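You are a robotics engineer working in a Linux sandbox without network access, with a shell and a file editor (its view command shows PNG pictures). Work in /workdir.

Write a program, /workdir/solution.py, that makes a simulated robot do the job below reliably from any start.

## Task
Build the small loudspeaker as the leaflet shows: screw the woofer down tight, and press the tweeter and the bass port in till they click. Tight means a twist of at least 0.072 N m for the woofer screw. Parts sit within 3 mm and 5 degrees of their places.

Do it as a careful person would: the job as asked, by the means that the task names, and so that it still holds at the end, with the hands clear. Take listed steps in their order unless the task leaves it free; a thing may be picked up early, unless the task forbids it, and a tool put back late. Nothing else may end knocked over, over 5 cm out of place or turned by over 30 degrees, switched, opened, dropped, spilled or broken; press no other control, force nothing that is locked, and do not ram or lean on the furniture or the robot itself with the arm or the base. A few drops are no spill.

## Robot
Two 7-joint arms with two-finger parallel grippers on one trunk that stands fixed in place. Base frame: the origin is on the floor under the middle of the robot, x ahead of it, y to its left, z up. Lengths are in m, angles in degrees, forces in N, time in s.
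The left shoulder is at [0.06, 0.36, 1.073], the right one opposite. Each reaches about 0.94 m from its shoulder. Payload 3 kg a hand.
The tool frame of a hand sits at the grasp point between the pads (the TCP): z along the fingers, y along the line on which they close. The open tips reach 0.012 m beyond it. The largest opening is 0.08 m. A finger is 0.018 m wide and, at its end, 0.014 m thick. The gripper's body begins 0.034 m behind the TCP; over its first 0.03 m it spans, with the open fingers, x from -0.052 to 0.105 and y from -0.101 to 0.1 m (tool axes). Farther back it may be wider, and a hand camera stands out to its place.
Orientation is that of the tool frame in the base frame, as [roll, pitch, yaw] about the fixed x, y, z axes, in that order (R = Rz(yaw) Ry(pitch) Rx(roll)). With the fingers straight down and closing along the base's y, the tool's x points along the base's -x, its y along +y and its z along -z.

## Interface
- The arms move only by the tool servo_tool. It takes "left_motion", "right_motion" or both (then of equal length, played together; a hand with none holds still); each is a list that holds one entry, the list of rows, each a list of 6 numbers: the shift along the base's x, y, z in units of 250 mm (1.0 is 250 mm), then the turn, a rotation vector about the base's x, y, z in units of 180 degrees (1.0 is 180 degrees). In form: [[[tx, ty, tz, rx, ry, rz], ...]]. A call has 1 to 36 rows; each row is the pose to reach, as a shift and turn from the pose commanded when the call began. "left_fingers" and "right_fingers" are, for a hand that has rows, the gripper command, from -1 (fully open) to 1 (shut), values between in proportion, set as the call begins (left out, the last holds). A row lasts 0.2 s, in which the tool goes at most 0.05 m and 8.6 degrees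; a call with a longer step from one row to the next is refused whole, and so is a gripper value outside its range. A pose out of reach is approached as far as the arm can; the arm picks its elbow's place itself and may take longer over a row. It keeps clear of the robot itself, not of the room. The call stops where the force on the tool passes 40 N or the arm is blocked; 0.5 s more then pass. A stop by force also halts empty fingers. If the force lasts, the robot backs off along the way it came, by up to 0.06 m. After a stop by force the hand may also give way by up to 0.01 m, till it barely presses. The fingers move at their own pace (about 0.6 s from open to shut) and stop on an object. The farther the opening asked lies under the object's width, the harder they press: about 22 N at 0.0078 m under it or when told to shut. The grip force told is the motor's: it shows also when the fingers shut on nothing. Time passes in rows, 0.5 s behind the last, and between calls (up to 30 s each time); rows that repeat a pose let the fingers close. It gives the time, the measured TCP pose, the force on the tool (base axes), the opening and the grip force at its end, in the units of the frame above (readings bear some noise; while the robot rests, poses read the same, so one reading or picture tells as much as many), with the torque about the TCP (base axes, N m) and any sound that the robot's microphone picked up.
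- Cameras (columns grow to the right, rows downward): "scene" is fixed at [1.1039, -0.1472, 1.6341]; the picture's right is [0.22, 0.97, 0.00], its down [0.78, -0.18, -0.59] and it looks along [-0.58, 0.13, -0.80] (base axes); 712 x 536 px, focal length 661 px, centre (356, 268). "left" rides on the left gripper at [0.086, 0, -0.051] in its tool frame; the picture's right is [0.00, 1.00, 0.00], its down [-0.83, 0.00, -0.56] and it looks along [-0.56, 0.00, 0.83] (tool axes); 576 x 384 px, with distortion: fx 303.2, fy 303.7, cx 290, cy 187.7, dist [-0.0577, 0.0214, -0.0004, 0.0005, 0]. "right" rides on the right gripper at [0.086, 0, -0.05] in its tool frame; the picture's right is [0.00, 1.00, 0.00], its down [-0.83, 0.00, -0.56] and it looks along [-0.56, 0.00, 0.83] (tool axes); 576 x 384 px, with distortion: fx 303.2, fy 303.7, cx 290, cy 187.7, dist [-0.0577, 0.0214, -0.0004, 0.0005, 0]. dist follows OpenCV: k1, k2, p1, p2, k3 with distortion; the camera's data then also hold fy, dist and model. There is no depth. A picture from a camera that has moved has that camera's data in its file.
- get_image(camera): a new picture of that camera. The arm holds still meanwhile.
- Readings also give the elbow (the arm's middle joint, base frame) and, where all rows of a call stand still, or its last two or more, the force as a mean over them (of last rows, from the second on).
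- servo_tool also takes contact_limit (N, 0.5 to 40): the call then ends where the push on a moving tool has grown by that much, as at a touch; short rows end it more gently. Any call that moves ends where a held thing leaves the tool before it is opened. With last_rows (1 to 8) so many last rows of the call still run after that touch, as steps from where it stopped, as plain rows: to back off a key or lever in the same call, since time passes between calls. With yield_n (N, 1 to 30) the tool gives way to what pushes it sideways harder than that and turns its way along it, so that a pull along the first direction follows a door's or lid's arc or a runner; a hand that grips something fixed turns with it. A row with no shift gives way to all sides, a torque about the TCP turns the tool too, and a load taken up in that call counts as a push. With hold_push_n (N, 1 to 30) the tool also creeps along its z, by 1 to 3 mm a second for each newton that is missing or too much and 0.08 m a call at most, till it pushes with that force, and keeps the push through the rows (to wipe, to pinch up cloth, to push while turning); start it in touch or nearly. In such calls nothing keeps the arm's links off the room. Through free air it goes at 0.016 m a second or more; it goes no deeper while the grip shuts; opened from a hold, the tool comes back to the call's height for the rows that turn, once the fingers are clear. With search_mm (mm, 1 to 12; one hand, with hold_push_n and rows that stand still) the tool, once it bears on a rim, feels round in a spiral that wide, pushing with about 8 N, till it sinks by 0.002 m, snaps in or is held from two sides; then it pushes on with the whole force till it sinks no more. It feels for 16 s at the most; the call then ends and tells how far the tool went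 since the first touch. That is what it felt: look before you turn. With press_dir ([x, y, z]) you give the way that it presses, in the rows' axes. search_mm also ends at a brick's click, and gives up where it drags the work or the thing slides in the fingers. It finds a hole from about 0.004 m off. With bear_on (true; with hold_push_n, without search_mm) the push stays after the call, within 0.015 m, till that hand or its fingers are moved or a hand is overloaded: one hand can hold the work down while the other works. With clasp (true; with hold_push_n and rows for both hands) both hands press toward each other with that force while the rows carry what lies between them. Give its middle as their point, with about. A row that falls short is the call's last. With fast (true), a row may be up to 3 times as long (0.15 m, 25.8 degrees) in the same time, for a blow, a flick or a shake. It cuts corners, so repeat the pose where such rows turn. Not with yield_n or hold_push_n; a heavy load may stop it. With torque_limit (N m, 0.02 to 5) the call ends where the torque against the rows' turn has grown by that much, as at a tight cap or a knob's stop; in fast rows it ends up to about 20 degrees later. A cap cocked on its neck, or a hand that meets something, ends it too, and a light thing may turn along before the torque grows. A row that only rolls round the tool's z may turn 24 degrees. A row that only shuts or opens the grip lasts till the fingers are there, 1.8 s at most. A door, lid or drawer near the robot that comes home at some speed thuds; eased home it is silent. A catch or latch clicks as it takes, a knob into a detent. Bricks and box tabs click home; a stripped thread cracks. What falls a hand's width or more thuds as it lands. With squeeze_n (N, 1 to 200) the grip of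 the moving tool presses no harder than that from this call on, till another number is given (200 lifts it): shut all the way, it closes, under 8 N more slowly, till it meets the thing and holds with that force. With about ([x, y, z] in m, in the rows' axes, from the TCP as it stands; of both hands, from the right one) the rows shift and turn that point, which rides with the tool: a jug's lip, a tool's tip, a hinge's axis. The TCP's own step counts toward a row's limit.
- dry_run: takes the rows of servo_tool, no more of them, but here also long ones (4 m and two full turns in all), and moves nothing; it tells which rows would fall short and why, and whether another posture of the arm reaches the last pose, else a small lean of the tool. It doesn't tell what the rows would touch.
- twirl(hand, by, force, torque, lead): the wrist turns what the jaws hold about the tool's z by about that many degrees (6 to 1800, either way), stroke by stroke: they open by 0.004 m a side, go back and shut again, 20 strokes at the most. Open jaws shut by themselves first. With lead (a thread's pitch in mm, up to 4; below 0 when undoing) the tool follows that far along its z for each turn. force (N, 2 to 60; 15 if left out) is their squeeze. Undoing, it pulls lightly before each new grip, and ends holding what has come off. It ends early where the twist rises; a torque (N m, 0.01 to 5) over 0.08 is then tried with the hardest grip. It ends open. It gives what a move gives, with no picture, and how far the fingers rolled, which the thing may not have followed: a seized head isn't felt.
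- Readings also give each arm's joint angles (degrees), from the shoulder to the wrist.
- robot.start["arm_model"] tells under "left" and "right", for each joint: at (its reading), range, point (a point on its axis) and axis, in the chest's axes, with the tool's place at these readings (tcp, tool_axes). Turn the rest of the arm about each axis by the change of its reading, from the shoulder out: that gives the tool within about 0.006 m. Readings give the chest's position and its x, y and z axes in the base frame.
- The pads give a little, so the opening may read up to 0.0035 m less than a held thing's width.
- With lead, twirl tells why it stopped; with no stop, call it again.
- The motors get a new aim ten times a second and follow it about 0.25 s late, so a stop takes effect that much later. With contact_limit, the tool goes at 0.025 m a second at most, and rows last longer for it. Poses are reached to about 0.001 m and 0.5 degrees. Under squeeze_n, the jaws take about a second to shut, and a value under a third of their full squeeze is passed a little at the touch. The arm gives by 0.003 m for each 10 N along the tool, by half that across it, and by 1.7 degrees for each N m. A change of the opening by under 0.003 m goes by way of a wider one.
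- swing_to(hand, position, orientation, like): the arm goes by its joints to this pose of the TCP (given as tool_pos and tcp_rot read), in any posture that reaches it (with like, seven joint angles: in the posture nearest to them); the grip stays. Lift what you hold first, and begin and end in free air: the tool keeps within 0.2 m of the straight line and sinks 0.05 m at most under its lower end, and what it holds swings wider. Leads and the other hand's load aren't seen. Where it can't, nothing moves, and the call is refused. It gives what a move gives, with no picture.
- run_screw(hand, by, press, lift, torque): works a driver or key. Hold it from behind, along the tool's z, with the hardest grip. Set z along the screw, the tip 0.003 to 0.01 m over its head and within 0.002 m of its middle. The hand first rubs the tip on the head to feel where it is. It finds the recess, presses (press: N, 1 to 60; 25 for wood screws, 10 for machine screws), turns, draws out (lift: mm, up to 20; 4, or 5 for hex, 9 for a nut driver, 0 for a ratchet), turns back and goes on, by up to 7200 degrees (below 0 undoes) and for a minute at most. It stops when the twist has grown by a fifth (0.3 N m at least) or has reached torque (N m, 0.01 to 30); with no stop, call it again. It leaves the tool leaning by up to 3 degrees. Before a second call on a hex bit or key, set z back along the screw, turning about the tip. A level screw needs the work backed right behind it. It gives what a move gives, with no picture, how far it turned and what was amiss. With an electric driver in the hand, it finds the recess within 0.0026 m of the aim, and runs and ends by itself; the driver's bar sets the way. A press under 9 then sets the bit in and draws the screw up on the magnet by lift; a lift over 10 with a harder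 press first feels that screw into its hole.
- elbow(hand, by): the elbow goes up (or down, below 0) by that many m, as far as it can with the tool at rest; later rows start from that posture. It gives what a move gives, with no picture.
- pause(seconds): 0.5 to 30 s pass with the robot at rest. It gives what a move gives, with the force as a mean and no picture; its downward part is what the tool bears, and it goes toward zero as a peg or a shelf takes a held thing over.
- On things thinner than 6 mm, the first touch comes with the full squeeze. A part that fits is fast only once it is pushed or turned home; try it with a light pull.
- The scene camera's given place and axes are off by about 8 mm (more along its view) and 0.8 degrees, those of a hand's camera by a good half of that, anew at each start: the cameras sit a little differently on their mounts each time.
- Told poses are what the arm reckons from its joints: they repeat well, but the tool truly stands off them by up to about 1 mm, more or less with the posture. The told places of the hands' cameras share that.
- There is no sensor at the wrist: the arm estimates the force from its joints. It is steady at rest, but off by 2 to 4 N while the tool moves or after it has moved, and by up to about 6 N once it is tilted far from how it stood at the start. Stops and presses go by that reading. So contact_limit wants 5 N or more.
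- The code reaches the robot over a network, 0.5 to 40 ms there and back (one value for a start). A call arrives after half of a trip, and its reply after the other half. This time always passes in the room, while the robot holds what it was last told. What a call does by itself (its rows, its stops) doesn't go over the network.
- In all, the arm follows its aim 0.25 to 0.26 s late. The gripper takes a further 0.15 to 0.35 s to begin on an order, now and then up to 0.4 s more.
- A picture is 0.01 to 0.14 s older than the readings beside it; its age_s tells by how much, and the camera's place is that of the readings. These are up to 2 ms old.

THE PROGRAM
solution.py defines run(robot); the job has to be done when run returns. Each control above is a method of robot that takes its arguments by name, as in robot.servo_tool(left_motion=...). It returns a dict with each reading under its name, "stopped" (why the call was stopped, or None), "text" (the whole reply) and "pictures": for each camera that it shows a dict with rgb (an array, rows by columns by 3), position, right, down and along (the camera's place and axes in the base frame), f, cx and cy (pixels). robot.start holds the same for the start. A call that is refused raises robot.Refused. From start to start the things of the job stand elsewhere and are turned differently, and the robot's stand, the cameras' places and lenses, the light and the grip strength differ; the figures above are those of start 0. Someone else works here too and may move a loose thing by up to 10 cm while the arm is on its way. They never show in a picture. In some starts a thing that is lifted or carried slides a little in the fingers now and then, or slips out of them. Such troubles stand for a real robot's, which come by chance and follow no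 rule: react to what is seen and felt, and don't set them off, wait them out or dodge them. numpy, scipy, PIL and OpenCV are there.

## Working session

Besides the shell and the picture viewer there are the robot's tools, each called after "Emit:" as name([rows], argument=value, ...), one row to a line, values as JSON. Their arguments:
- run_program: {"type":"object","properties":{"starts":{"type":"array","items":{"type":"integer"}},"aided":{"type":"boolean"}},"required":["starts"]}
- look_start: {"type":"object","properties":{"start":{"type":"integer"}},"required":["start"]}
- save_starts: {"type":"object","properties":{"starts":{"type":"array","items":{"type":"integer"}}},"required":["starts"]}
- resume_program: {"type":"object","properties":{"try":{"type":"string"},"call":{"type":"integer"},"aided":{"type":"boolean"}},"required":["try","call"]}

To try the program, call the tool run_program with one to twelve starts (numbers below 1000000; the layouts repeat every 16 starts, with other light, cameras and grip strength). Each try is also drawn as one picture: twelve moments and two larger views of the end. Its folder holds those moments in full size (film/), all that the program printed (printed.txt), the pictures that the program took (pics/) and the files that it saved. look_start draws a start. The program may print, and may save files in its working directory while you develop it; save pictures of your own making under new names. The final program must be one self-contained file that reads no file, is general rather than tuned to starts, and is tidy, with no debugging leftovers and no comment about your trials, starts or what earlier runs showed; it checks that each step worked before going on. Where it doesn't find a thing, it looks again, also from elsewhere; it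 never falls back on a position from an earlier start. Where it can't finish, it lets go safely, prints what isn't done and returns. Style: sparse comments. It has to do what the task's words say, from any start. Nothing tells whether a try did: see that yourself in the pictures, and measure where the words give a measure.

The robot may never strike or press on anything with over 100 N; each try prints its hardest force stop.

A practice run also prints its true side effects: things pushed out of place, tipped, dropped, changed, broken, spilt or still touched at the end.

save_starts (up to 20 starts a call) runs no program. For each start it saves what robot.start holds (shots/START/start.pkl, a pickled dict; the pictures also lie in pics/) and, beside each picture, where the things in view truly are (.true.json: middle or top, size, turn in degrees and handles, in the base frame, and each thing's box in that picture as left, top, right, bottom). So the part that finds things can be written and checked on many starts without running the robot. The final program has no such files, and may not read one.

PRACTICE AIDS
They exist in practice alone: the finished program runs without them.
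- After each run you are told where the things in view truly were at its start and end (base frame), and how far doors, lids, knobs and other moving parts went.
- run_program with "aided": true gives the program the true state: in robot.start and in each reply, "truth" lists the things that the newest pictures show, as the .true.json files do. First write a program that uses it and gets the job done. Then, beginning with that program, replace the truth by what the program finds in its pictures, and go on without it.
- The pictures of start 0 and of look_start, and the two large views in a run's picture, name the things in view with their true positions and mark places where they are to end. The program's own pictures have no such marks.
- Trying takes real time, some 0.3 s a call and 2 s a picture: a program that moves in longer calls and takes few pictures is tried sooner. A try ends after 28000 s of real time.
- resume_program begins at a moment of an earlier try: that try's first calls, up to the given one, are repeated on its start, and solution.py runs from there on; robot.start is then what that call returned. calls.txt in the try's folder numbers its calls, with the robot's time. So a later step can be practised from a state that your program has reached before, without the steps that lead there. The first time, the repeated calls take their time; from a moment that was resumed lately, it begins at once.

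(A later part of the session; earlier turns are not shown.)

View /workdir/runs/058_start10/film.png

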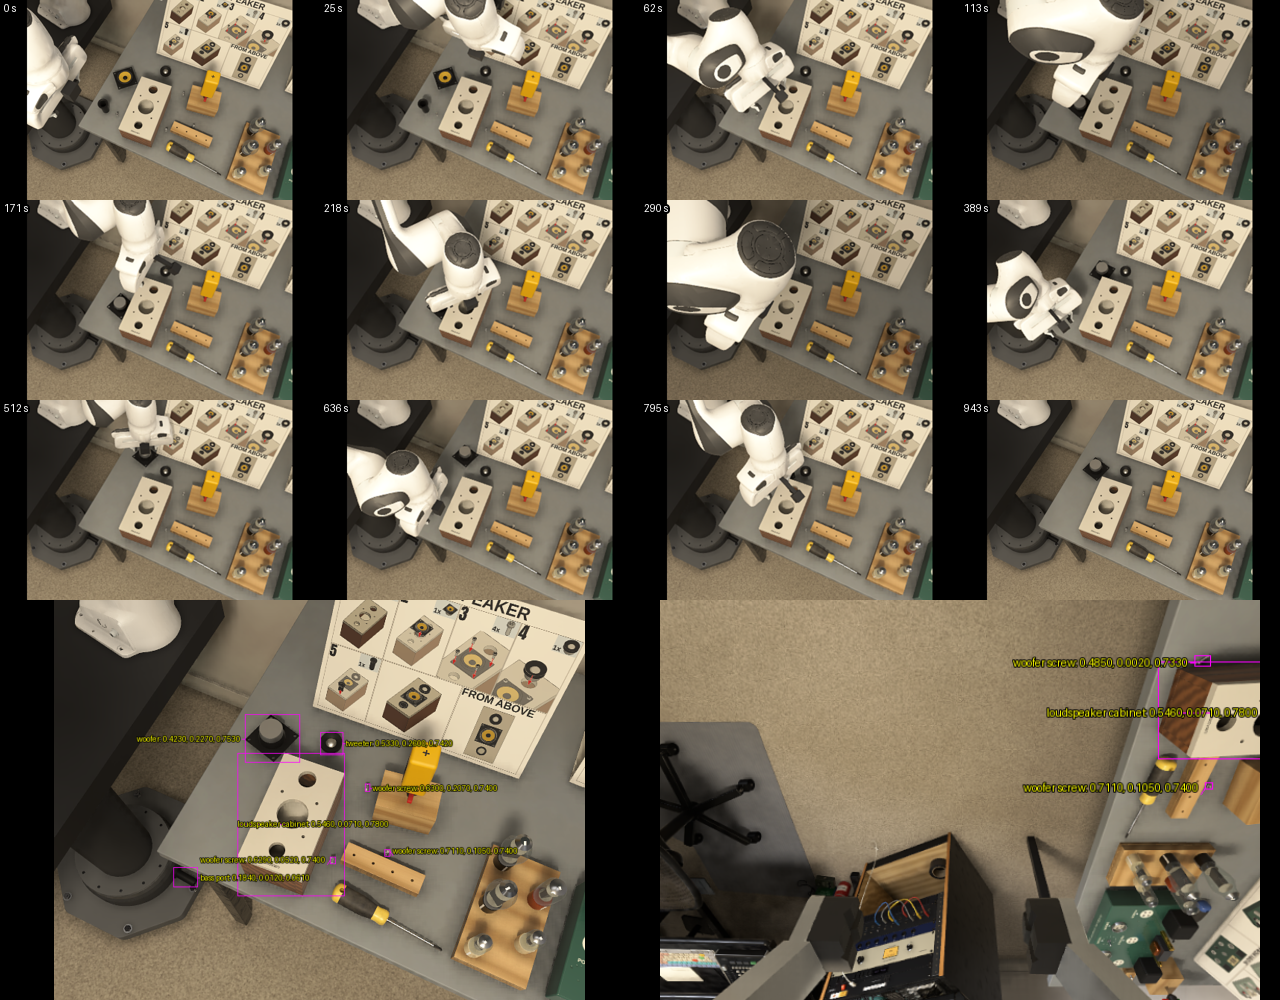

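```bash
cd /workdir && wc -l src/*.py && cat mk.sh && cat src/a_geometry.py src/b_planning.py
```

```text
   240 src/a_geometry.py
   170 src/b_planning.py
   122 src/d1_looks.py
   251 src/d2_fitting.py
   193 src/d3_search.py
   187 src/d4_bench.py
   199 src/e_arm.py
   719 src/f_job.py
  2081 total
#!/bin/bash
cd /workdir
case $1 in
 dev) cat src/*.py dev/harness.py $2 > solution.py;;
 final) cat src/*.py > solution.py;;
esac
python -m py_compile solution.py && wc -l solution.py
"""Builds the small loudspeaker: woofer, its four screws, tweeter and bass port."""
import itertools
from contextlib import suppress
from dataclasses import dataclass, field, replace

import cv2
import numpy as np
from scipy.optimize import least_squares
from scipy.spatial.transform import Rotation

MM = 0.001
UP = np.array([0.0, 0.0, 1.0])
DOWN = np.diag([-1.0, 1.0, -1.0])
TABLE = 0.73


class Trouble(Exception):
    """A step that did not work."""


class NoWay(Trouble):
    """A move for which there is no room or reach."""


# ---------------------------------------------------------------- shapes

def turn(yaw=0.0, pitch=0.0, roll=0.0):
    return Rotation.from_euler('ZYX', [yaw, pitch, roll], degrees=True).as_matrix()


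def axes(pose):
    """Tool axes of poses given as x, y, z, yaw, pitch, roll; all angles nil is straight down."""
    return Rotation.from_euler('ZYX', np.asarray(pose)[..., 3:], degrees=True).as_matrix() @ DOWN


def turn_between(a, b):
    """The rotation vector, in degrees, that takes the axes a to the axes b."""
    return Rotation.from_matrix(b @ a.T).as_rotvec(degrees=True)


def shifted(pose, by):
    return pose + np.concatenate([by, np.zeros(np.shape(by))], -1)


def grid(*ranges):
    return np.array(list(itertools.product(*ranges)), float)


def length(v):
    return np.linalg.norm(v, axis=-1)


@dataclass
class Solid:
    """An upright box or cylinder in a thing's frame."""
    middle: np.ndarray
    half: np.ndarray
    round: bool

    def distance(self, points):
        x, y, z = np.abs(points - self.middle).T
        q = [np.hypot(x, y) - self.half[0]] if self.round else [x - self.half[0], y - self.half[1]]
        q = np.array(q + [z - self.half[2]])
        return np.sqrt((np.maximum(q, 0) ** 2).sum(0)) + np.minimum(q.max(0), 0)

    def rim(self):
        a, b = (np.linspace(-h, h, int(h / 0.004) + 2) for h in self.half[:2])
        if self.round:
            angles = np.linspace(0, 2 * np.pi, 3 * len(a) + 2, endpoint=False)
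            ring = self.half[0] * np.c_[np.cos(angles), np.sin(angles)]
        else:
            ring = np.vstack([grid(a, b[[0, -1]]), grid(a[[0, -1]], b)])
        return self.middle + np.c_[ring, np.zeros(len(ring))]

    def surface(self):
        heights = np.linspace(-1, 1, int(self.half[2] / 0.004) + 2) * self.half[2]
        return np.vstack([self.rim() + UP * z for z in heights])


def box(x, y, low, high, at=(0, 0)):
    return Solid(np.array([*at, (low + high) / 2]) * MM, np.array([x, y, high - low]) * MM / 2, False)


def cylinder(across, low, high):
    return replace(box(across, across, low, high), round=True)


CORNERS = grid(*[(-1, 1)] * 3)
SOLIDS = {
    'cabinet': [box(110, 200, 0, 100)],
    'woofer': [cylinder(44, 0, 16), cylinder(50, 16, 34), box(74, 74, 34, 37), cylinder(58, 37, 46)],
    'tweeter': [cylinder(29.6, 0, 15), cylinder(42, 15, 25.5)],
    'port': [cylinder(25.2, 0, 60), cylinder(36, 60, 65)],
    'screw': [cylinder(4.8, 0, 16), cylinder(8.5, 16, 20)],
    'driver': [cylinder(6, 0, 90), cylinder(28, 90, 115), box(8, 62, 98, 107), box(42, 42, 115, 220)],
    'stand': [box(105, 70, 0, 70)],
    'block': [box(144, 36, 0, 24)],
    'hand driver': [cylinder(33, 0, 103), cylinder(8, 103, 204)],
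    'rack': [box(118, 210, 0, 28), box(118, 206, 28, 140)],
    'leaflet': [box(428, 314, -200, 3, (0, 157))],
    'finger': [box(22, 17, -10, 13, (0, 7.5)), box(24, 28, -45, -6, (0, 18))],
    'table': [box(1400, 2000, -60, 0)],
    'wall': [box(4000, 1000, -1000, 1000, (0, 500))],
}


@dataclass(eq=False)
class Thing:
    kind: str
    p: np.ndarray
    R: np.ndarray = field(default_factory=turn)

    def world(self, points):
        return np.asarray(points) @ self.R.T + self.p

    def distance(self, points):
        local = (points - self.p) @ self.R
        return np.min([solid.distance(local) for solid in SOLIDS[self.kind]], 0)

    def surface(self):
        return self.world(np.vstack([solid.surface() for solid in SOLIDS[self.kind]]))

    def outline(self):
        """Points round its footprint, a little above the table, as balls."""
        points = self.world(np.vstack([solid.rim() for solid in SOLIDS[self.kind]]))
        return as_balls(points * [1, 1, 0] + UP * (TABLE + 0.012))

    def bounds(self):
        corners = self.world(np.vstack([s.middle + CORNERS * s.half for s in SOLIDS[self.kind]]))
        return corners.min(0), corners.max(0)

    def within(self, p, R):
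        """The same thing, told in the frame p, R."""
        return Thing(self.kind, (self.p - p) @ R, R.T @ self.R)

    def carried(self, p, R):
        return Thing(self.kind, R @ self.p + p, R @ self.R)

    @property
    def yaw(self):
        return np.degrees(np.arctan2(self.R[1, 0], self.R[0, 0]))

    @property
    def tilt(self):
        return np.degrees(np.arccos(np.clip(self.R[2, 2], -1, 1)))

    @property
    def upright(self):
        return self.tilt < 15


def clearance(balls, things, far=0.02):
    """Least gap between sets of balls (..., n, 4) and the things."""
    flat = balls.reshape(-1, 4)
    x, y, z, r = np.ascontiguousarray(flat.T)
    reach = r + far
    gap = np.full(len(flat), far)
    for thing in things:
        low, high = thing.bounds()
        near = np.flatnonzero((z - reach < high[2]) & (x + reach > low[0]) & (x - reach < high[0])
                              & (y + reach > low[1]) & (y - reach < high[1]))
        if len(near):
            gap[near] = np.minimum(gap[near], thing.distance(flat[near, :3]) - r[near])
    return gap.reshape(balls.shape[:-1]).min(-1)


def as_balls(points, radius=0.0):
    return np.concatenate([points, np.broadcast_to(radius, points.shape[:-1])[..., None]], -1)


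def posed(balls, poses):
    """Balls of the tool frame at each of the poses."""
    poses = np.atleast_2d(poses)
    return as_balls(balls[:, :3] @ axes(poses).transpose(0, 2, 1) + poses[:, None, :3], balls[:, 3])


def hand_balls(opening):
    w = opening / 2 / MM
    rods = [((6, w + 3, 9), (6, w + 3, -3), 3), ((6, w + 11, 9), (6, w + 11, -3), 3),
            ((5, w + 12, -8), (5, w + 20, -24), 6), ((5, w + 20, -24), (5, w + 20, -32), 6),
            ((12, 4, -43), (12, 94, -43), 8), ((12, 92, -50), (15, 92, -106), 11)]
    rods = [(np.multiply(a, s), np.multiply(b, s), r) for a, b, r in rods
            for s in itertools.product((-1, 1), (-1, 1), (1,))]
    rods += [((0, -78, -62), (0, 78, -62), 25), ((0, -76, -92), (0, 76, -92), 28),
             ((0, 0, -140), (0, 0, -220), 52), ((0, -70, -132), (0, 70, -132), 25),
             ((30, 0, -84), (80, 0, -70), 12)]
    for y in (-9, 9):
        rods += [((-44, y, -54), (-44, y, -80), 8), ((-44, y, -54), (-26, y, -54), 8),
                 ((80, y, -64), (94, y, -54), 7), ((94, y, -54), (105, y, -70), 7)]
    balls = []
    for a, b, r in rods:
        count = int(length(np.subtract(a, b)) / max(r * 0.8, 4)) + 2
        balls.append(as_balls(np.linspace(a, b, count), r))
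    return np.vstack(balls) * MM


# ---------------------------------------------------------------- kinematics

class Chain:
    def __init__(self, model, chest):
        self.rest = np.radians(model['at'])
        self.limits = np.radians(model['range']) + np.radians([4, -4])
        self.points = np.array(model['point']) + chest
        self.axes = np.array(model['axis']) / length(model['axis'])[:, None]
        self.tcp = np.array(model['tcp']) + chest
        self.R = np.array(model['tool_axes']).T

    def forward(self, q):
        R, t = np.tile(np.eye(3), (len(q), 1, 1)), np.zeros((len(q), 3))
        points, hinges = [], []
        for j, (point, axis) in enumerate(zip(self.points, self.axes)):
            points.append(R @ point + t)
            hinges.append(R @ axis)
            R = R @ Rotation.from_rotvec(np.outer(q[:, j] - self.rest[j], axis)).as_matrix()
            t = points[-1] - R @ point
        return R @ self.tcp + t, R @ self.R, np.stack(points, 1), np.stack(hinges, 1)

    def solve(self, poses, q, pose):
        """Joints that the arm takes on its way from q at pose to each of the poses, and which it reaches.

        It must not stretch out, nor straighten its wrist on the way, which would then flip."""
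        q, bent = np.broadcast_to(q, (len(poses), 7)), True
        for share in np.minimum(np.arange(1, 25) / 14, 1):
            aim = pose + (poses - pose) * share
            p, R, points, hinges = self.forward(q)
            error = np.c_[aim[:, :3] - p, 0.3 * Rotation.from_matrix(axes(aim) @ R.transpose(0, 2, 1)).as_rotvec()]
            J = np.concatenate([np.cross(hinges, p[:, None] - points), 0.3 * hinges], 2)
            step = (J @ np.linalg.solve(J.transpose(0, 2, 1) @ J + 3e-4 * np.eye(6), error[..., None]))[..., 0]
            step *= np.minimum(1, 0.5 / np.abs(step).max(1).clip(1e-9))[:, None]
            q = np.clip(q + step, *self.limits.T)
            bent &= q[:, 5] > np.radians(9)
        return q, bent & (q[:, 3] > np.radians(38)) & (length(error) < 0.7 * MM)

    def balls(self, q):
        _, _, points, hinges = self.forward(q)
        wrist, side = points[:, 5], -np.sign(self.points[0, 1]) * hinges[:, 5]
        back = hinges[:, 4] * np.sign((hinges[:, 4] * (points[:, 3] - wrist)).sum(1))[:, None]
        spots = [(0, 0, 55), (50, 0, 55), (85, 0, 50), (90, 70, 45), (70, 140, 45), (20, 210, 65), (0, 280, 65)]
        centres = [wrist + (a * side + b * back) * MM for a, b, _ in spots] + [points[:, 3], points[:, 2]]
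        return as_balls(np.stack(centres, 1), np.array([r for *_, r in spots] + [85, 85]) * MM)


# ---------------------------------------------------------------- planning

@dataclass
class Grip:
    """Where the fingers take a kind of thing (mm) and how far the hand may lean (degrees)."""
    point: tuple
    width: float
    opening: float
    depths: tuple
    pitch: float
    across: tuple = ()
    along: tuple = (0,)
    skew: float = 0


GRIPS = {
    'woofer': Grip((0, 0, 42), 58, 76, (8.5,), 0),
    'tweeter': Grip((0, 0, 20), 42, 58, (6,), 30),
    'port': Grip((0, 0, 62), 36, 50, (3,), 30),
    'screw': Grip((0, 0, 18), 8.5, 19, (5.5, 8), 50, (), (0, -3.5, 3.5)),
    'driver': Grip((0, 0, 194), 42, 64, (0,), 0, (0, 90)),
    'cabinet': Grip((0, 89.7, 94), 20.5, 30, (3,), 20, (0,)),
}
SIDE_GRIPS = {
    'woofer': Grip((0, 0, 42), 58, 76, (8.5, 10), 50, (0,), (0, -3, 3)),
    'tweeter': Grip((0, 0, 20), 42, 58, (4, 7), 50, (0,), (0, -3, 3)),
    'port': Grip((0, 0, 62), 36, 50, (3, 6), 50, (0,), (0, -3, 3)),
    'screw': Grip((0, 0, 18), 8.5, 19, (10, 11, 12), 15, (0,), (0, -3, 3)),
    'driver': Grip((0, 0, 175), 42, 64, (0,), 45, (0,)),
}
TAIL_GRIPS = {
    'woofer': Grip((0, 0, 8), 44, 62, (4,), 50),
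    'tweeter': Grip((0, 0, 5), 29.6, 46, (6,), 50),
    'port': Grip((0, 0, 8), 25.2, 42, (3,), 50),
    'screw': Grip((0, 0, 4), 4.8, 16, (6,), 50),
}
# For only shifting a fallen part, at whatever angle; its width is then not known.
LOOSE_GRIPS = {
    'woofer': Grip((0, 0, 30), 0, 80, (4, 12), 50, (), (0, -10, 10)),
    'tweeter': Grip((0, 0, 16), 0, 64, (2, 6), 50),
    'port': Grip((0, 0, 31), 0, 80, (2, 8), 50, (), (0, -14, 14)),
    'screw': Grip((0, 0, 12), 0, 32, (9, 10.5), 40, (), (0, -3, 3, -6, 6)),
}
# A last resort, since a screw that is gripped askew shifts in the fingers.
SKEW_GRIP = replace(GRIPS['screw'], skew=24)
SAFE = 4 * MM
HOVER = np.array([0, 0, 0.03])
EYE = np.array([0.086, 0.0, -0.05])


def grip_for(thing):
    grips = GRIPS if thing.upright else SIDE_GRIPS if thing.tilt < 130 else TAIL_GRIPS
    if thing.kind not in grips:
        raise NoWay('the %s has fallen over' % thing.kind)
    return grips[thing.kind]


def effort(poses):
    return (poses[:, 4] / 40) ** 2 + (poses[:, 5] / 16) ** 2


def heading(thing):
    return thing.yaw if thing.upright else np.degrees(np.arctan2(thing.R[1, 2], thing.R[0, 2]))


def grasps(thing, grip):
    """Poses from which the fingers can close on a thing, and what speaks against each."""
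    pitches = [p for p in range(-40, 51, 5) if abs(p) <= grip.pitch]
    rolls = [r for r in range(-24, 25, 8) if abs(r) <= grip.skew]
    yaws = [a + b for a in grip.across for b in (0, 180)] or range(0, 360, 10)
    along, depth, yaw, pitch, roll = grid(grip.along, grip.depths, yaws, pitches, rolls).T
    poses = np.c_[np.tile(thing.world(np.array(grip.point) * MM), (len(yaw), 1)), yaw + heading(thing), pitch, roll]
    R = axes(poses)
    poses = shifted(poses, -(R[:, :, 0] * along[:, None] + R[:, :, 2] * depth[:, None]) * MM)
    costs = effort(poses) + 0.2 * (depth - grip.depths[0]) + np.abs(along) / max(*grip.along, 1)
    if thing.upright:
        panel_hidden = thing.kind == 'driver' and np.abs(np.sin(np.radians(yaw)))
        return poses, costs + 1.5 * panel_hidden + np.maximum(0, -pitch) / 60
    gap = clearance(posed(hand_balls((grip.width or grip.opening) * MM), poses), [thing])
    if not grip.width:
        head_off = np.abs(((thing.world(UP * 0.018) - poses[:, :3]) * R[:, :, 0]).sum(1)) * (thing.kind == 'screw')
        fits = (gap > 2.5 * MM) & (head_off < 6.5 * MM)
        costs += 2 * np.abs(np.sin(np.radians(2 * yaw))) + np.abs(np.sin(np.radians(yaw)))
    else:
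        lean = np.degrees(np.arccos(np.clip(-R[:, :, 2] @ thing.R[:, 2], -1, 1)))
        # A screw can be turned in the fingers later, most easily if it points away from the camera.
        most = 180 if thing.tilt > 130 else np.where(yaw > 90, 83, 67) if thing.kind == 'screw' else 62
        fits, costs = (gap > -MM) & (lean < most), costs + (np.abs(pitch) if thing.kind == 'screw' else lean) / 6
    return poses[fits], costs[fits]


def choose(arms, poses, costs, balls, things, grounds, watch=None, hover=HOVER, count=1):
    """The best of the poses that an arm reaches without touching anything: (arm, pose) pairs.

    The hand may come closer to the grounds. The camera must see the point to watch from where it hovers."""
    order = np.argsort(costs, kind='stable')
    found = []
    for start in range(0, len(order), 400):
        chunk = order[start:start + 400]
        if len(found) >= count and costs[chunk[0]] > found[count - 1][0]:
            break
        for sparse in (7, 1):
            placed = posed(balls[::sparse], poses[chunk])
            gap = np.minimum(clearance(placed, things, 0.012), clearance(placed, grounds) + 2.5 * MM)
            chunk, gap = chunk[gap >= SAFE], gap[gap >= SAFE]
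            if not len(chunk):
                break
        if len(chunk) and watch is not None:
            eyes = posed(as_balls(EYE[None]), shifted(poses[chunk], hover))[:, 0, :3]
            seen = clearance(as_balls(np.linspace(watch, eyes, 24, axis=1)), things + grounds) > 3 * MM
            chunk, gap = chunk[seen], gap[seen]
        for arm in arms if len(chunk) else ():
            own = arm.unwound(poses[chunk])
            strain = arm.strain(own, things + grounds)
            total = costs[chunk] + (0.012 - gap) / (3 * MM) + strain + np.abs(own[:, 3] - arm.pose[3]) / 600
            found += [(t, arm, pose) for t, pose in zip(total, own) if np.isfinite(t)]
        found.sort(key=lambda entry: entry[0])
    return [entry[1:] for entry in found[:count]]


def between(a, b, step=0.01, degrees=4.0):
    count = int(max(length(b[:3] - a[:3]) / step, length(b[3:] - a[3:]) / degrees)) + 1
    return np.linspace(a, b, count + 1)[1:]


def route(arm, goal, balls, things):
    """Corners of the lowest free way to a pose: straight up, across, straight down."""
    start = arm.pose
    middle = (start + goal) / 2
    toward = arm.chain.points[0] - middle[:3]
    detours = [[], [shifted(middle, toward * [0.2, 0.2, 0]) * [1, 1, 1, 1, 0, 0]],
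               [shifted(start, toward * [0.25, 0.25, 0])], [shifted(goal, toward * [0.25, 0.25, 0])]]
    for detour in detours:
        for height in np.arange(min(start[2], goal[2], 1.25), 1.26, 0.015):
            corners = [np.r_[c[:2], max(c[2], height), c[3:]] for c in (start, *detour, goal)]
            way = np.vstack([between(a, b) for a, b in zip(corners, corners[1:])])
            if clearance(posed(balls, way), things).min() < 0.012:
                continue
            if np.isfinite(arm.strain(np.vstack([corners, way[::3]]), things)).all():
                return corners + [goal]
    raise NoWay('no free way for the %s arm' % arm.side)


def placings(held, pose, spot, yaws):
    """Tool poses that stand a held thing upright on a spot, turned to each of the yaws."""
    thing = held.carried(pose[:3], axes(pose))
    lean = np.cross(thing.R[:, 2], UP)
    level = Rotation.from_rotvec(lean / max(length(lean), 1e-9) * np.radians(thing.tilt)).as_matrix()
    upright = replace(thing, R=level @ thing.R)
    R = np.array([turn(yaw - upright.yaw) @ level @ axes(pose) for yaw in yaws])
    return np.c_[spot - R @ held.p, Rotation.from_matrix(R @ DOWN).as_euler('ZYX', degrees=True)]


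def lowered(held, poses, spot, hand=np.zeros((0, 4))):
    """The same tool poses, shifted till a held thing is over a spot and it or the hand rests on its level."""
    poses = poses * [0, 0, 0, 1, 1, 1]
    points = posed(as_balls(held.surface()), poses)
    balls = np.hstack([points, posed(hand, poses)])
    middles = (points.min(1) + points.max(1))[:, :2] / 2
    return shifted(poses, spot - np.c_[middles, (balls[..., 2] - balls[..., 3]).min(1)])


def viewing(target, distance, yaw, pitch):
    """Tool poses that aim the hand's camera at a point from a distance."""
    distance, yaw, pitch = np.broadcast_arrays(*np.atleast_1d(distance, yaw, pitch))
    poses = np.c_[np.broadcast_to(target, (len(yaw), 3)), yaw, pitch, 0 * yaw]
    offsets = EYE + np.outer(distance, [-0.56, 0, 0.83])
    return shifted(poses, -np.einsum('nij,nj->ni', axes(poses), offsets))
```

```bash
cd /workdir && sed -n 1,420p src/f_job.py
```

```text
# ---------------------------------------------------------------- moving and looking round

# Where a camera stands beside the cabinet, and the hand's yaw and pitch there.
LOOKOUTS = ((-0.14, 0.11, 15, 15), (0.02, 0.17, 90, 20), (0.14, 0.13, 150, 35), (0.20, 0.02, 180, 42))


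class Looker:
    def __init__(self, robot):
        self.robot = robot
        self.readings = dict(robot.start)
        self.arms = [Arm(robot, side, self.readings) for side in ('right', 'left')]
        self.bench = Bench()
        self.calibrated = False
        self.tried = set()
        self.failures = 0

    def held(self):
        return [arm.held.kind for arm in self.arms if arm.held]

    def travel(self, arm, goal, opening=None):
        for other in self.arms:
            if other is not arm:
                self.park(other)
        self.go(arm, goal, opening)

    def reach(self, arm, goal, opening=None):
        """Travels to a pose if there is a way; tells whether there was."""
        with suppress(NoWay):
            self.travel(arm, goal, opening)
            return True
        return False

    def go(self, arm, goal, opening=None):
        try:
            self.follow_route(arm, goal, opening)
        except NoWay:
            arm.retreat(self.bench.all('wall'))
            self.follow_route(arm, goal, opening)

    def follow_route(self, arm, goal, opening):
        balls = arm.balls() if opening is None else np.vstack([arm.balls(), hand_balls(opening)])
        corners = route(arm, arm.unwound(goal), balls, self.bench.obstacles() + [self.bench.table])
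        if corners[0][2] > arm.pose[2] + MM:
            arm.move(corners[0], step=0.02)
        arm.move(*corners[1:], step=0.025 if arm.held else 0.04, opening=opening)

    def park(self, arm):
        if length(arm.pose[:3] - arm.home[:3]) > 0.02:
            self.go(arm, arm.home)
            if abs(arm.joints[2]) > np.radians(10):
                arm.swing_home()

    def view_among(self, arms, poses, costs, watch=None):
        """A view from the best of the poses that can be got to; none if there is no such pose."""
        balls = np.vstack([arm.balls() for arm in arms]) + [0, 0, 0, 0.01]
        for arm, pose in choose(arms, poses, costs, balls, self.bench.obstacles(), [self.bench.table], watch, 0 * UP, 3):
            if self.reach(arm, pose):
                return [arm.view(masked=True)]
        return []

    def view_about(self, arm, target, distance, yaw, pitch):
        changes = grid(range(-30, 31, 10), range(-10, 11, 5), (0, 0.04, 0.08))
        poses = shifted(viewing(target, distance, yaw + changes[:, 0], pitch + changes[:, 1]), UP * changes[:, 2:])
        return self.view_among([arm], poses, length(changes / [15, 10, 0.03]))

    def close_views(self, point, pitch=5):
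        """Two views of a point on top of something, from close by and from different sides."""
        arms, views = [arm for arm in self.arms if not arm.held], []
        distances, yaws, pitches = grid((0.125, 0.15, 0.18, 0.22, 0.27), range(0, 360, 20), range(-25, 36, 10)).T
        poses = viewing(point, distances, yaws, pitches)
        costs = (distances - 0.125) / 0.02 + ((pitches - pitch) / 20) ** 2
        for _ in range(2):
            views += self.view_among(arms, poses, costs, point + UP * 6 * MM)
            if views:
                arms = [arm for arm in arms if arm.mount is views[0].mount]
                costs = costs + 8 * np.maximum(0, np.cos(np.radians(yaws - arms[0].pose[3])) + 0.5)
        if views:
            self.bench.align(views)
        return views

    def survey(self):
        """Views of the whole table; after each failure they are taken from other places."""
        wider, aside = ((1, 0), (1.3, 0.04), (0.75, -0.05))[self.failures % 3]
        views = self.view_about(self.arms[0], [0.46, aside - 0.02, 1.22], 0, 0, 20)
        if not views:
            raise NoWay('no way to look at the table')
        if not self.bench.things:
            self.bench.things.append(self.bench.find_cabinet(views))
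        middle = self.bench.one('cabinet').p * [1, 1, 0]
        for arm in self.arms:
            for x, y, yaw, pitch in LOOKOUTS:
                eye = middle + [x * min(wider, 1.1), y * arm.sign * wider, 1.14]
                views += self.view_about(arm, eye, 0, -arm.sign * yaw, pitch)
        return views

    def calibrate(self, views):
        """Finds how each camera sits on its hand; adds the views taken for that."""
        own = {arm: [view for view in views if view.mount is arm.mount] for arm in self.arms}
        for arm in self.arms:
            fit_mount(arm.mount, self.bench.one('cabinet'), own[arm], [], 12)
        self.bench.map_large(views, self.held())
        cabinet = self.bench.one('cabinet')
        for arm in self.arms[::-1]:
            for yaw, pitch in ((170, 25), (90, -5), (0, 25), (-40, 0)):
                own[arm] += self.view_about(arm, cabinet.world([0, 0, 0.1]), 0.17, -arm.sign * yaw, pitch)
            for reach in (6, 2):
                fit_mount(arm.mount, cabinet, own[arm], self.bench.others(cabinet), reach)
        self.calibrated = True
        return sum(own.values(), [])

    def look_round(self):
        bench, views = self.bench, self.survey()
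        if not self.calibrated:
            views = self.calibrate(views)
        before = bench.things
        bench.map_large(views, self.held())
        bench.map_parts(views, before, self.held(), SURE + 0.15 * max(0, self.failures - 1))
        self.clear_doubts()

    def clear_doubts(self):
        """Looks closely at seats that may be filled and at what may be a part; faint screws are taken only for want of better."""
        bench, fits = self.bench, []

        def adopt(least):
            for share, thing in ranked(fits):
                if share > least and bench.lacking(thing.kind, self.held()) and thing not in bench.things \
                        and (share > FAIR or thing.kind == 'screw'):
                    bench.things.append(thing)

        for seat in SEATS:
            if seat in self.tried - bench.filled and bench.lacking(seat.kind, self.held()):
                views = self.close_views(bench.one('cabinet').world(seat.at(seat.mouth - seat.foot[2])))
                bench.check_seat(seat, views)
                if views and seat not in bench.filled:
                    fits += bench.search_near(bench.rider(seat), views)
        while bench.doubts:
            adopt(FAIR)
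            share, doubt = bench.doubts[0]
            if bench.lacking(doubt.kind, self.held()):
                views = self.close_views(np.r_[centre(doubt)[:2], doubt.bounds()[1][2]])
                if views:
                    fits += bench.search_near(doubt, views)
                elif stands(doubt):
                    fits.append((share - 0.05, doubt))
            bench.doubts.pop(0)
        adopt(FAINT)


# ---------------------------------------------------------------- handling

def displacement(thing, home):
    """How far a thing is out of place, as a share of what is allowed."""
    return max(length(thing.p - home.p) / 0.05, abs((thing.yaw - home.yaw + 90) % 180 - 90) / 30)


class Handler(Looker):
    def __init__(self, robot):
        super().__init__(robot)
        self.homes = {}

    def ways_to_take(self, thing, things=None, count=1, grip=None):
        grip = grip or grip_for(thing)
        things = self.bench.obstacles(thing) if things is None else [other for other in things if other is not thing]
        poses, costs = grasps(thing, grip)
        costs = costs + min(self.failures, 2) * (1 + np.cos(np.radians(poses[:, 3] + 137 * self.failures)))
        grounds = [other for other in things if other.kind in ('cabinet', 'woofer') and thing.p[2] > TABLE + 0.08]
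        return choose(self.arms, poses, costs, hand_balls(grip.opening * MM), [t for t in things if t not in grounds],
                      grounds + [self.bench.table], thing.world(np.array(grip.point) * MM) + UP * 0.01 * (not thing.upright),
                      count=count)

    def ways_to_drag(self, base, goal):
        train, ways = self.bench.train(base), []
        handle, goal, things = train[-1], self.bench.slid(base, goal)[-1], self.bench.obstacles(*train)
        hand = hand_balls(grip_for(handle).opening * MM)
        for arm, pose in self.ways_to_take(handle, count=20):
            end = arm.unwound(placings(handle.within(pose[:3], axes(pose)), pose, goal.p, [goal.yaw])[0])
            way = between(pose, end)
            if abs(end[3] - pose[3]) < 90 and np.isfinite(arm.strain(way, things)).all() \
                    and clearance(posed(hand, way), things).min() > 2 * SAFE:
                ways.append((arm, pose))
                if len(ways) > 2:
                    break
        return ways

    def approach(self, thing, ways, grip):
        for arm, pose in ways:
            if self.reach(arm, shifted(pose, HOVER), grip.opening * MM):
                return arm, pose
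        raise NoWay('no way to take the %s' % thing.kind)

    def grasp(self, thing, grip, find_ways):
        point = np.array(grip.point) * MM
        lying_screw = thing.kind == 'screw' and 15 < thing.tilt < 130
        for _ in range(3):
            arm, pose = self.approach(thing, find_ways(), grip)
            before = thing.world(point)
            if not lying_screw:
                self.bench.locate([arm.view()], thing)
            shift = thing.world(point) - before
            if length(shift) < 3.5 * MM:
                break
        else:
            raise Trouble('the %s does not keep still' % thing.kind)
        goal = pose[:3] + shift
        if arm.feel(goal + UP * 6 * MM - arm.pose[:3], 4 * MM, 9):
            arm.feel(goal - arm.pose[:3], 4 * MM, 9)
        if arm.pose[2] - goal[2] > 1.8 * MM:
            raise Trouble('something is in the way at the %s' % thing.kind)
        if lying_screw:
            arm.feel(-UP * 5 * MM, limit=5)
        arm.fingers(0)
        if not max(grip.width - 4.5, 1) < arm.opening / MM < (grip.width or grip.opening) + 2:
            arm.fingers(grip.opening * MM)
            raise Trouble('the fingers missed the %s' % thing.kind)
        arm.held = thing.within(*arm.frame)
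        arm.held.p[1] -= arm.held.world(point)[1]
        arm.pinch = arm.held.world(point)
        return arm

    def take(self, thing, grip=None):
        grip = grip or grip_for(thing)
        arm = self.grasp(thing, grip, lambda: self.ways_to_take(thing, count=6, grip=grip))
        self.bench.things.remove(thing)
        if thing.kind != 'screw' and grip.width:
            arm.see_gripped(arm.view(), self.bench.others())
        return arm

    def release(self, arm):
        thing, arm.held = arm.load, None
        arm.fingers(min(0.08, arm.opening + 0.011))
        arm.rise(0.03, 0.01)
        return thing

    def choose_release(self, arm, poses, costs):
        """The best of some poses in which the fingers have room to open, if any."""
        balls = hand_balls(min(0.08, arm.opening + 0.011)) - [0, 0, 0, 2.5 * MM]
        table = replace(self.bench.table, p=self.bench.table.p - UP * 2.5 * MM)
        return [pose for _, pose in choose([arm], poses, costs, balls, self.bench.obstacles(), [table])]

    def way_to_place(self, arm, base, spots, yaws, lifts=(0,)):
        """Which spot of a base suits the held thing, at which of the yaws, and how far above it the hand must let go."""
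        for lift, (number, spot) in itertools.product(lifts, enumerate(spots)):
            poses = placings(arm.held, arm.pose, base.world(spot) + UP * lift, np.add(yaws, base.yaw))
            # A screw shows best with the dark woofer behind it.
            inward = -axes(poses)[:, :, 0] @ base.R[:, :2] @ spot[:2] / 0.03 * (arm.held.kind == 'screw')
            for pose in self.choose_release(arm, poses, 1.5 + inward):
                return number, arm.held.carried(pose[:3], axes(pose)).yaw - base.yaw, lift
        raise NoWay('no way to place the %s' % arm.held.kind)

    def aim(self, arm, base, spot, yaw):
        """Holds a thing upright over a spot of a base, looking at both from close by."""
        for looks in range(4):
            pose = arm.unwound(placings(arm.held, arm.pose, base.world(spot) + UP * 0.014, [base.yaw + yaw])[0])
            off = max(length(pose[:3] - arm.pose[:3]) / (4 * MM), length(turn_between(arm.frame[1], axes(pose))) / 4)
            if looks and off < 1 + looks // 3:
                return arm.move(pose)
            if looks < 3:
                self.travel(arm, pose)
                view = arm.view()
                self.bench.locate([view], base, arm.load)
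                arm.see_held(view, self.bench.others())
        raise Trouble('could not line up the %s' % arm.held.kind)

    def still_upright(self, arm):
        """A screw that catches on its hole may tip in the fingers instead of stopping the hand."""
        if arm.held.kind == 'screw':
            arm.see_held(arm.view(), self.bench.others())
        return arm.load.upright

    def insert(self, arm, base, mouth, yaw, depth):
        """Lowers the foot of the held thing that deep into a hole of a base."""
        cross = np.array([(0, 1), (0, -1), (1, 0), (-1, 0)])
        for x, y in ((0, 0), *cross * 1.2, *SQUARE * 1.3, *cross * 2.5):
            self.aim(arm, base, mouth, yaw)
            rim = base.world(mouth)
            arm.sink(rim + turn(arm.pose[3]) @ [x * MM, y * MM, 2 * MM])
            if arm.feel(UP * (rim[2] - min(depth, 6 * MM) - arm.load.p[2])):
                if depth > 7 * MM:
                    arm.feel(UP * (rim[2] - depth - arm.load.p[2]), 3 * MM)
                if arm.load.p[2] < rim[2] - depth + min(depth / 3, 8 * MM) and self.still_upright(arm):
                    return
            arm.rise(rim[2] + 0.014 - arm.load.p[2])
        raise Trouble('the %s did not go in' % arm.held.kind)

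    def free_spots(self, thing, things, keep_free=None, step=15):
        """Places on the table for a thing, nearest first, out of the way of other things and of some balls."""
        reach = span(450, step)
        moves = grid(reach, reach, (0,)) * MM
        for move in moves[np.argsort(length(moves), kind='stable')]:
            goal = replace(thing, p=thing.p + move)
            if self.bench.room(goal.p[None]) > 0.035:
                outline = goal.outline()
                if clearance(outline, things) > 0.015 and self.bench.room(outline[::4]) > 0.015 \
                        and (keep_free is None or clearance(keep_free, [goal]) > 0.015):
                    yield goal

    def handy_spot(self, thing, things, keep_free=None):
        """The nearest free place from which a thing can be taken again."""
        spots = itertools.islice(self.free_spots(thing, things, keep_free), 40)
        return next((spot for spot in spots if self.ways_to_take(spot, things)), None)

    def roomy_spots(self, thing, things):
        """Some free places for a thing, those far from all that is tall first."""
        spots = list(self.free_spots(thing, things, step=25))
        tall = [other for other in things if other.bounds()[1][2] > TABLE + 0.04]
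        costs = [0.05 * length(spot.p - thing.p) - clearance(np.array([[*centre(spot)[:2], TABLE + 0.055, 0]]), tall, 0.12)
                 for spot in spots]
        return [spots[i] for i in np.argsort(costs)[:40]]

    def set_down(self, arm, goals):
        """Sets the held part on the table, as upright as the hand can, at the first of some places that suits."""
        poses = np.vstack([placings(arm.held, arm.pose, 0 * UP, range(0, 360, 15)),
                           grid((0,), (0,), (0,), range(0, 360, 15), range(-40, 51, 5), (0,))])
        tilts = np.degrees(np.arccos(np.clip(axes(poses)[:, 2] @ arm.held.R[:, 2], -1, 1)))
        if not any(self.put_down(arm, lowered(arm.held, poses, goal.p), tilts) for goal in goals):
            raise NoWay('no way to set the %s down' % arm.held.kind)

    def put_down(self, arm, poses, costs):
        """Leaves the held part on the table in the best of some poses; tells whether any of them suited."""
        poses = self.choose_release(arm, shifted(poses, UP * MM), costs)
        if not poses or not self.reach(arm, shifted(poses[0], UP * 0.014)):
            return False
        arm.feel(-UP * (0.03 if arm.held.kind == 'screw' else 0.0155), 2 * MM)
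        held, width, thing = arm.held, arm.opening, self.release(arm)
        if not thing.upright:
            self.bench.doubts.append((0, thing))
            self.clear_doubts()
            return True
        thing = Thing(thing.kind, np.r_[thing.p[:2], TABLE], turn(thing.yaw))
        try:
            self.bench.locate([arm.view()], thing)
        except Trouble:
            arm.take_back(held, width)
            raise
        self.bench.things.append(thing)
        return True

    def lay_out(self, thing):
        """Shifts a fallen part to where it can be taken properly; tells whether there was a way to."""
        grip = LOOSE_GRIPS.get(thing.kind)
        if thing.upright or not grip or not self.ways_to_take(thing, grip=grip):
            return False
        arm = self.take(thing, grip)
        # Closing the fingers has turned it square to them.
        skew = (arm.pose[3] - heading(thing) + 90) % 180 - 90
        arm.held = spun(arm.load, skew - 90 * round(skew / 110)).within(*arm.frame)
        thing, things = arm.load, self.bench.obstacles()
        thing.p[2] += TABLE - thing.surface()[:, 2].min()
        tips = span(20, 5)
        for spot in self.roomy_spots(thing, things):
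            for angle in (0, 30, -30, 60, -60, 90, -90, 120, -120, 150, -150, 180):
                if self.ways_to_take(spun(spot, angle), things):
                    poses = arm.pose + grid((0,), (0,), (0,), (angle,), tips, (0,))
                    poses = lowered(arm.held, poses, np.r_[centre(spot)[:2], TABLE], hand_balls(arm.opening))
                    if self.put_down(arm, poses, np.abs(tips) / 5):
                        return True
        raise NoWay('no free place for the %s' % thing.kind)

    def drag(self, base, goal):
        """Slides the cabinet along by the wall of a hole, or the stand by the driver in it."""
        train = self.bench.train(base)
        arm = self.grasp(train[-1], grip_for(train[-1]), lambda: self.ways_to_drag(base, goal))
        end = self.bench.slid(base, goal)[-1]
        try:
            arm.move(arm.unwound(placings(arm.held, arm.pose, end.p, [end.yaw])[0]), step=4 * MM)
        finally:
            end = self.release(arm) if arm.held else end
            for thing in train:
                thing.p, thing.R = np.r_[end.p[:2], thing.p[2]], turn(thing.yaw + end.yaw - train[-1].yaw)
        self.bench.locate([arm.view()], base)

    def reaches(self, target, grip, fixed):
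        """Balls of hand and arm in the ways to take a thing that only the fixed things leave, and their costs."""
        poses, costs = grasps(target, grip)
        hands = posed(hand_balls(grip.opening * MM)[::4], poses)
        usable = np.flatnonzero((clearance(hands, fixed) > SAFE + 3 * MM) & (clearance(hands, [self.bench.table]) > MM))
        usable = usable[::len(usable) // 600 + 1]
        bodies, totals = [np.zeros((0, hands.shape[1] + 9, 4))], [np.zeros(0)]
        for arm in self.arms if len(usable) else ():
            own = arm.unwound(poses[usable])
            total = costs[usable] + arm.strain(own, fixed)
            body = np.hstack([hands[usable], arm.chain.balls(arm.chain.solve(own, arm.joints, arm.pose)[0])])
            bodies.append(body[np.isfinite(total)])
            totals.append(total[np.isfinite(total)])
        return np.vstack(bodies), np.concatenate(totals)

    def room_plans(self, target, grip, base, loose):
        """Ways to get at a thing: their cost, where a heavy base goes, what else must go and what must stay free."""
        bench = self.bench
        fixed = bench.obstacles(target, *loose, *bench.train(base))
        bodies, costs = self.reaches(target, grip, fixed)
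        if not len(costs):
            return
        in_way = np.array([clearance(bodies, [thing]) < SAFE + 3 * MM for thing in loose], bool).reshape(-1, len(costs))
        gaps = [(thing, min(0.01, clearance(base.outline(), [thing]) - MM)) for thing in fixed + [target]]
        reach, angles = range(-90, 91, 15), (0, -12, 12, -24, 24) if base.kind == 'cabinet' else (0,)
        for move in grid(reach, reach, angles) if base.kind == 'stand' or TWEETER not in bench.filled else np.zeros((1, 3)):
            steps = [Thing(base.kind, base.p + [x * MM, y * MM, 0], turn(angle) @ base.R)
                     for x, y, angle in np.outer(np.linspace(0.2, 1, 6), move)]
            swept = np.vstack([step.outline() for step in steps])
            hit, cost = in_way, np.where(in_way.any(0), costs, np.inf)
            if move.any():
                # Once the driving has begun, nothing heavy is moved so far that it would have to go back.
                if bench.fast and displacement(steps[-1], self.homes.get(base.kind, base)) > 0.85:
                    continue
                if any(clearance(swept, [thing]) < least for thing, least in gaps) \
                        or bench.room(steps[-1].outline()[::4]) < 0.003:
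                    continue
                hit = in_way | np.array([clearance(swept, [thing]) < 0.012 for thing in loose], bool)[:, None]
                cost = costs + 2 + length(move * [1, 1, 3]) / 40
            cost = cost + 1.5 * hit.sum(0)
            cost[clearance(bodies, bench.slid(base, steps[-1])) < SAFE + 6 * MM] = np.inf
            for i in np.argsort(cost)[:1 if move.any() else 30:3]:
                if np.isfinite(cost[i]):
                    movers = [thing for thing, gone in zip(loose, hit[:, i]) if gone]
                    yield cost[i], base, steps[-1] if move.any() else base, movers, np.vstack([bodies[i], swept])

    def make_room(self, target, grip):
```

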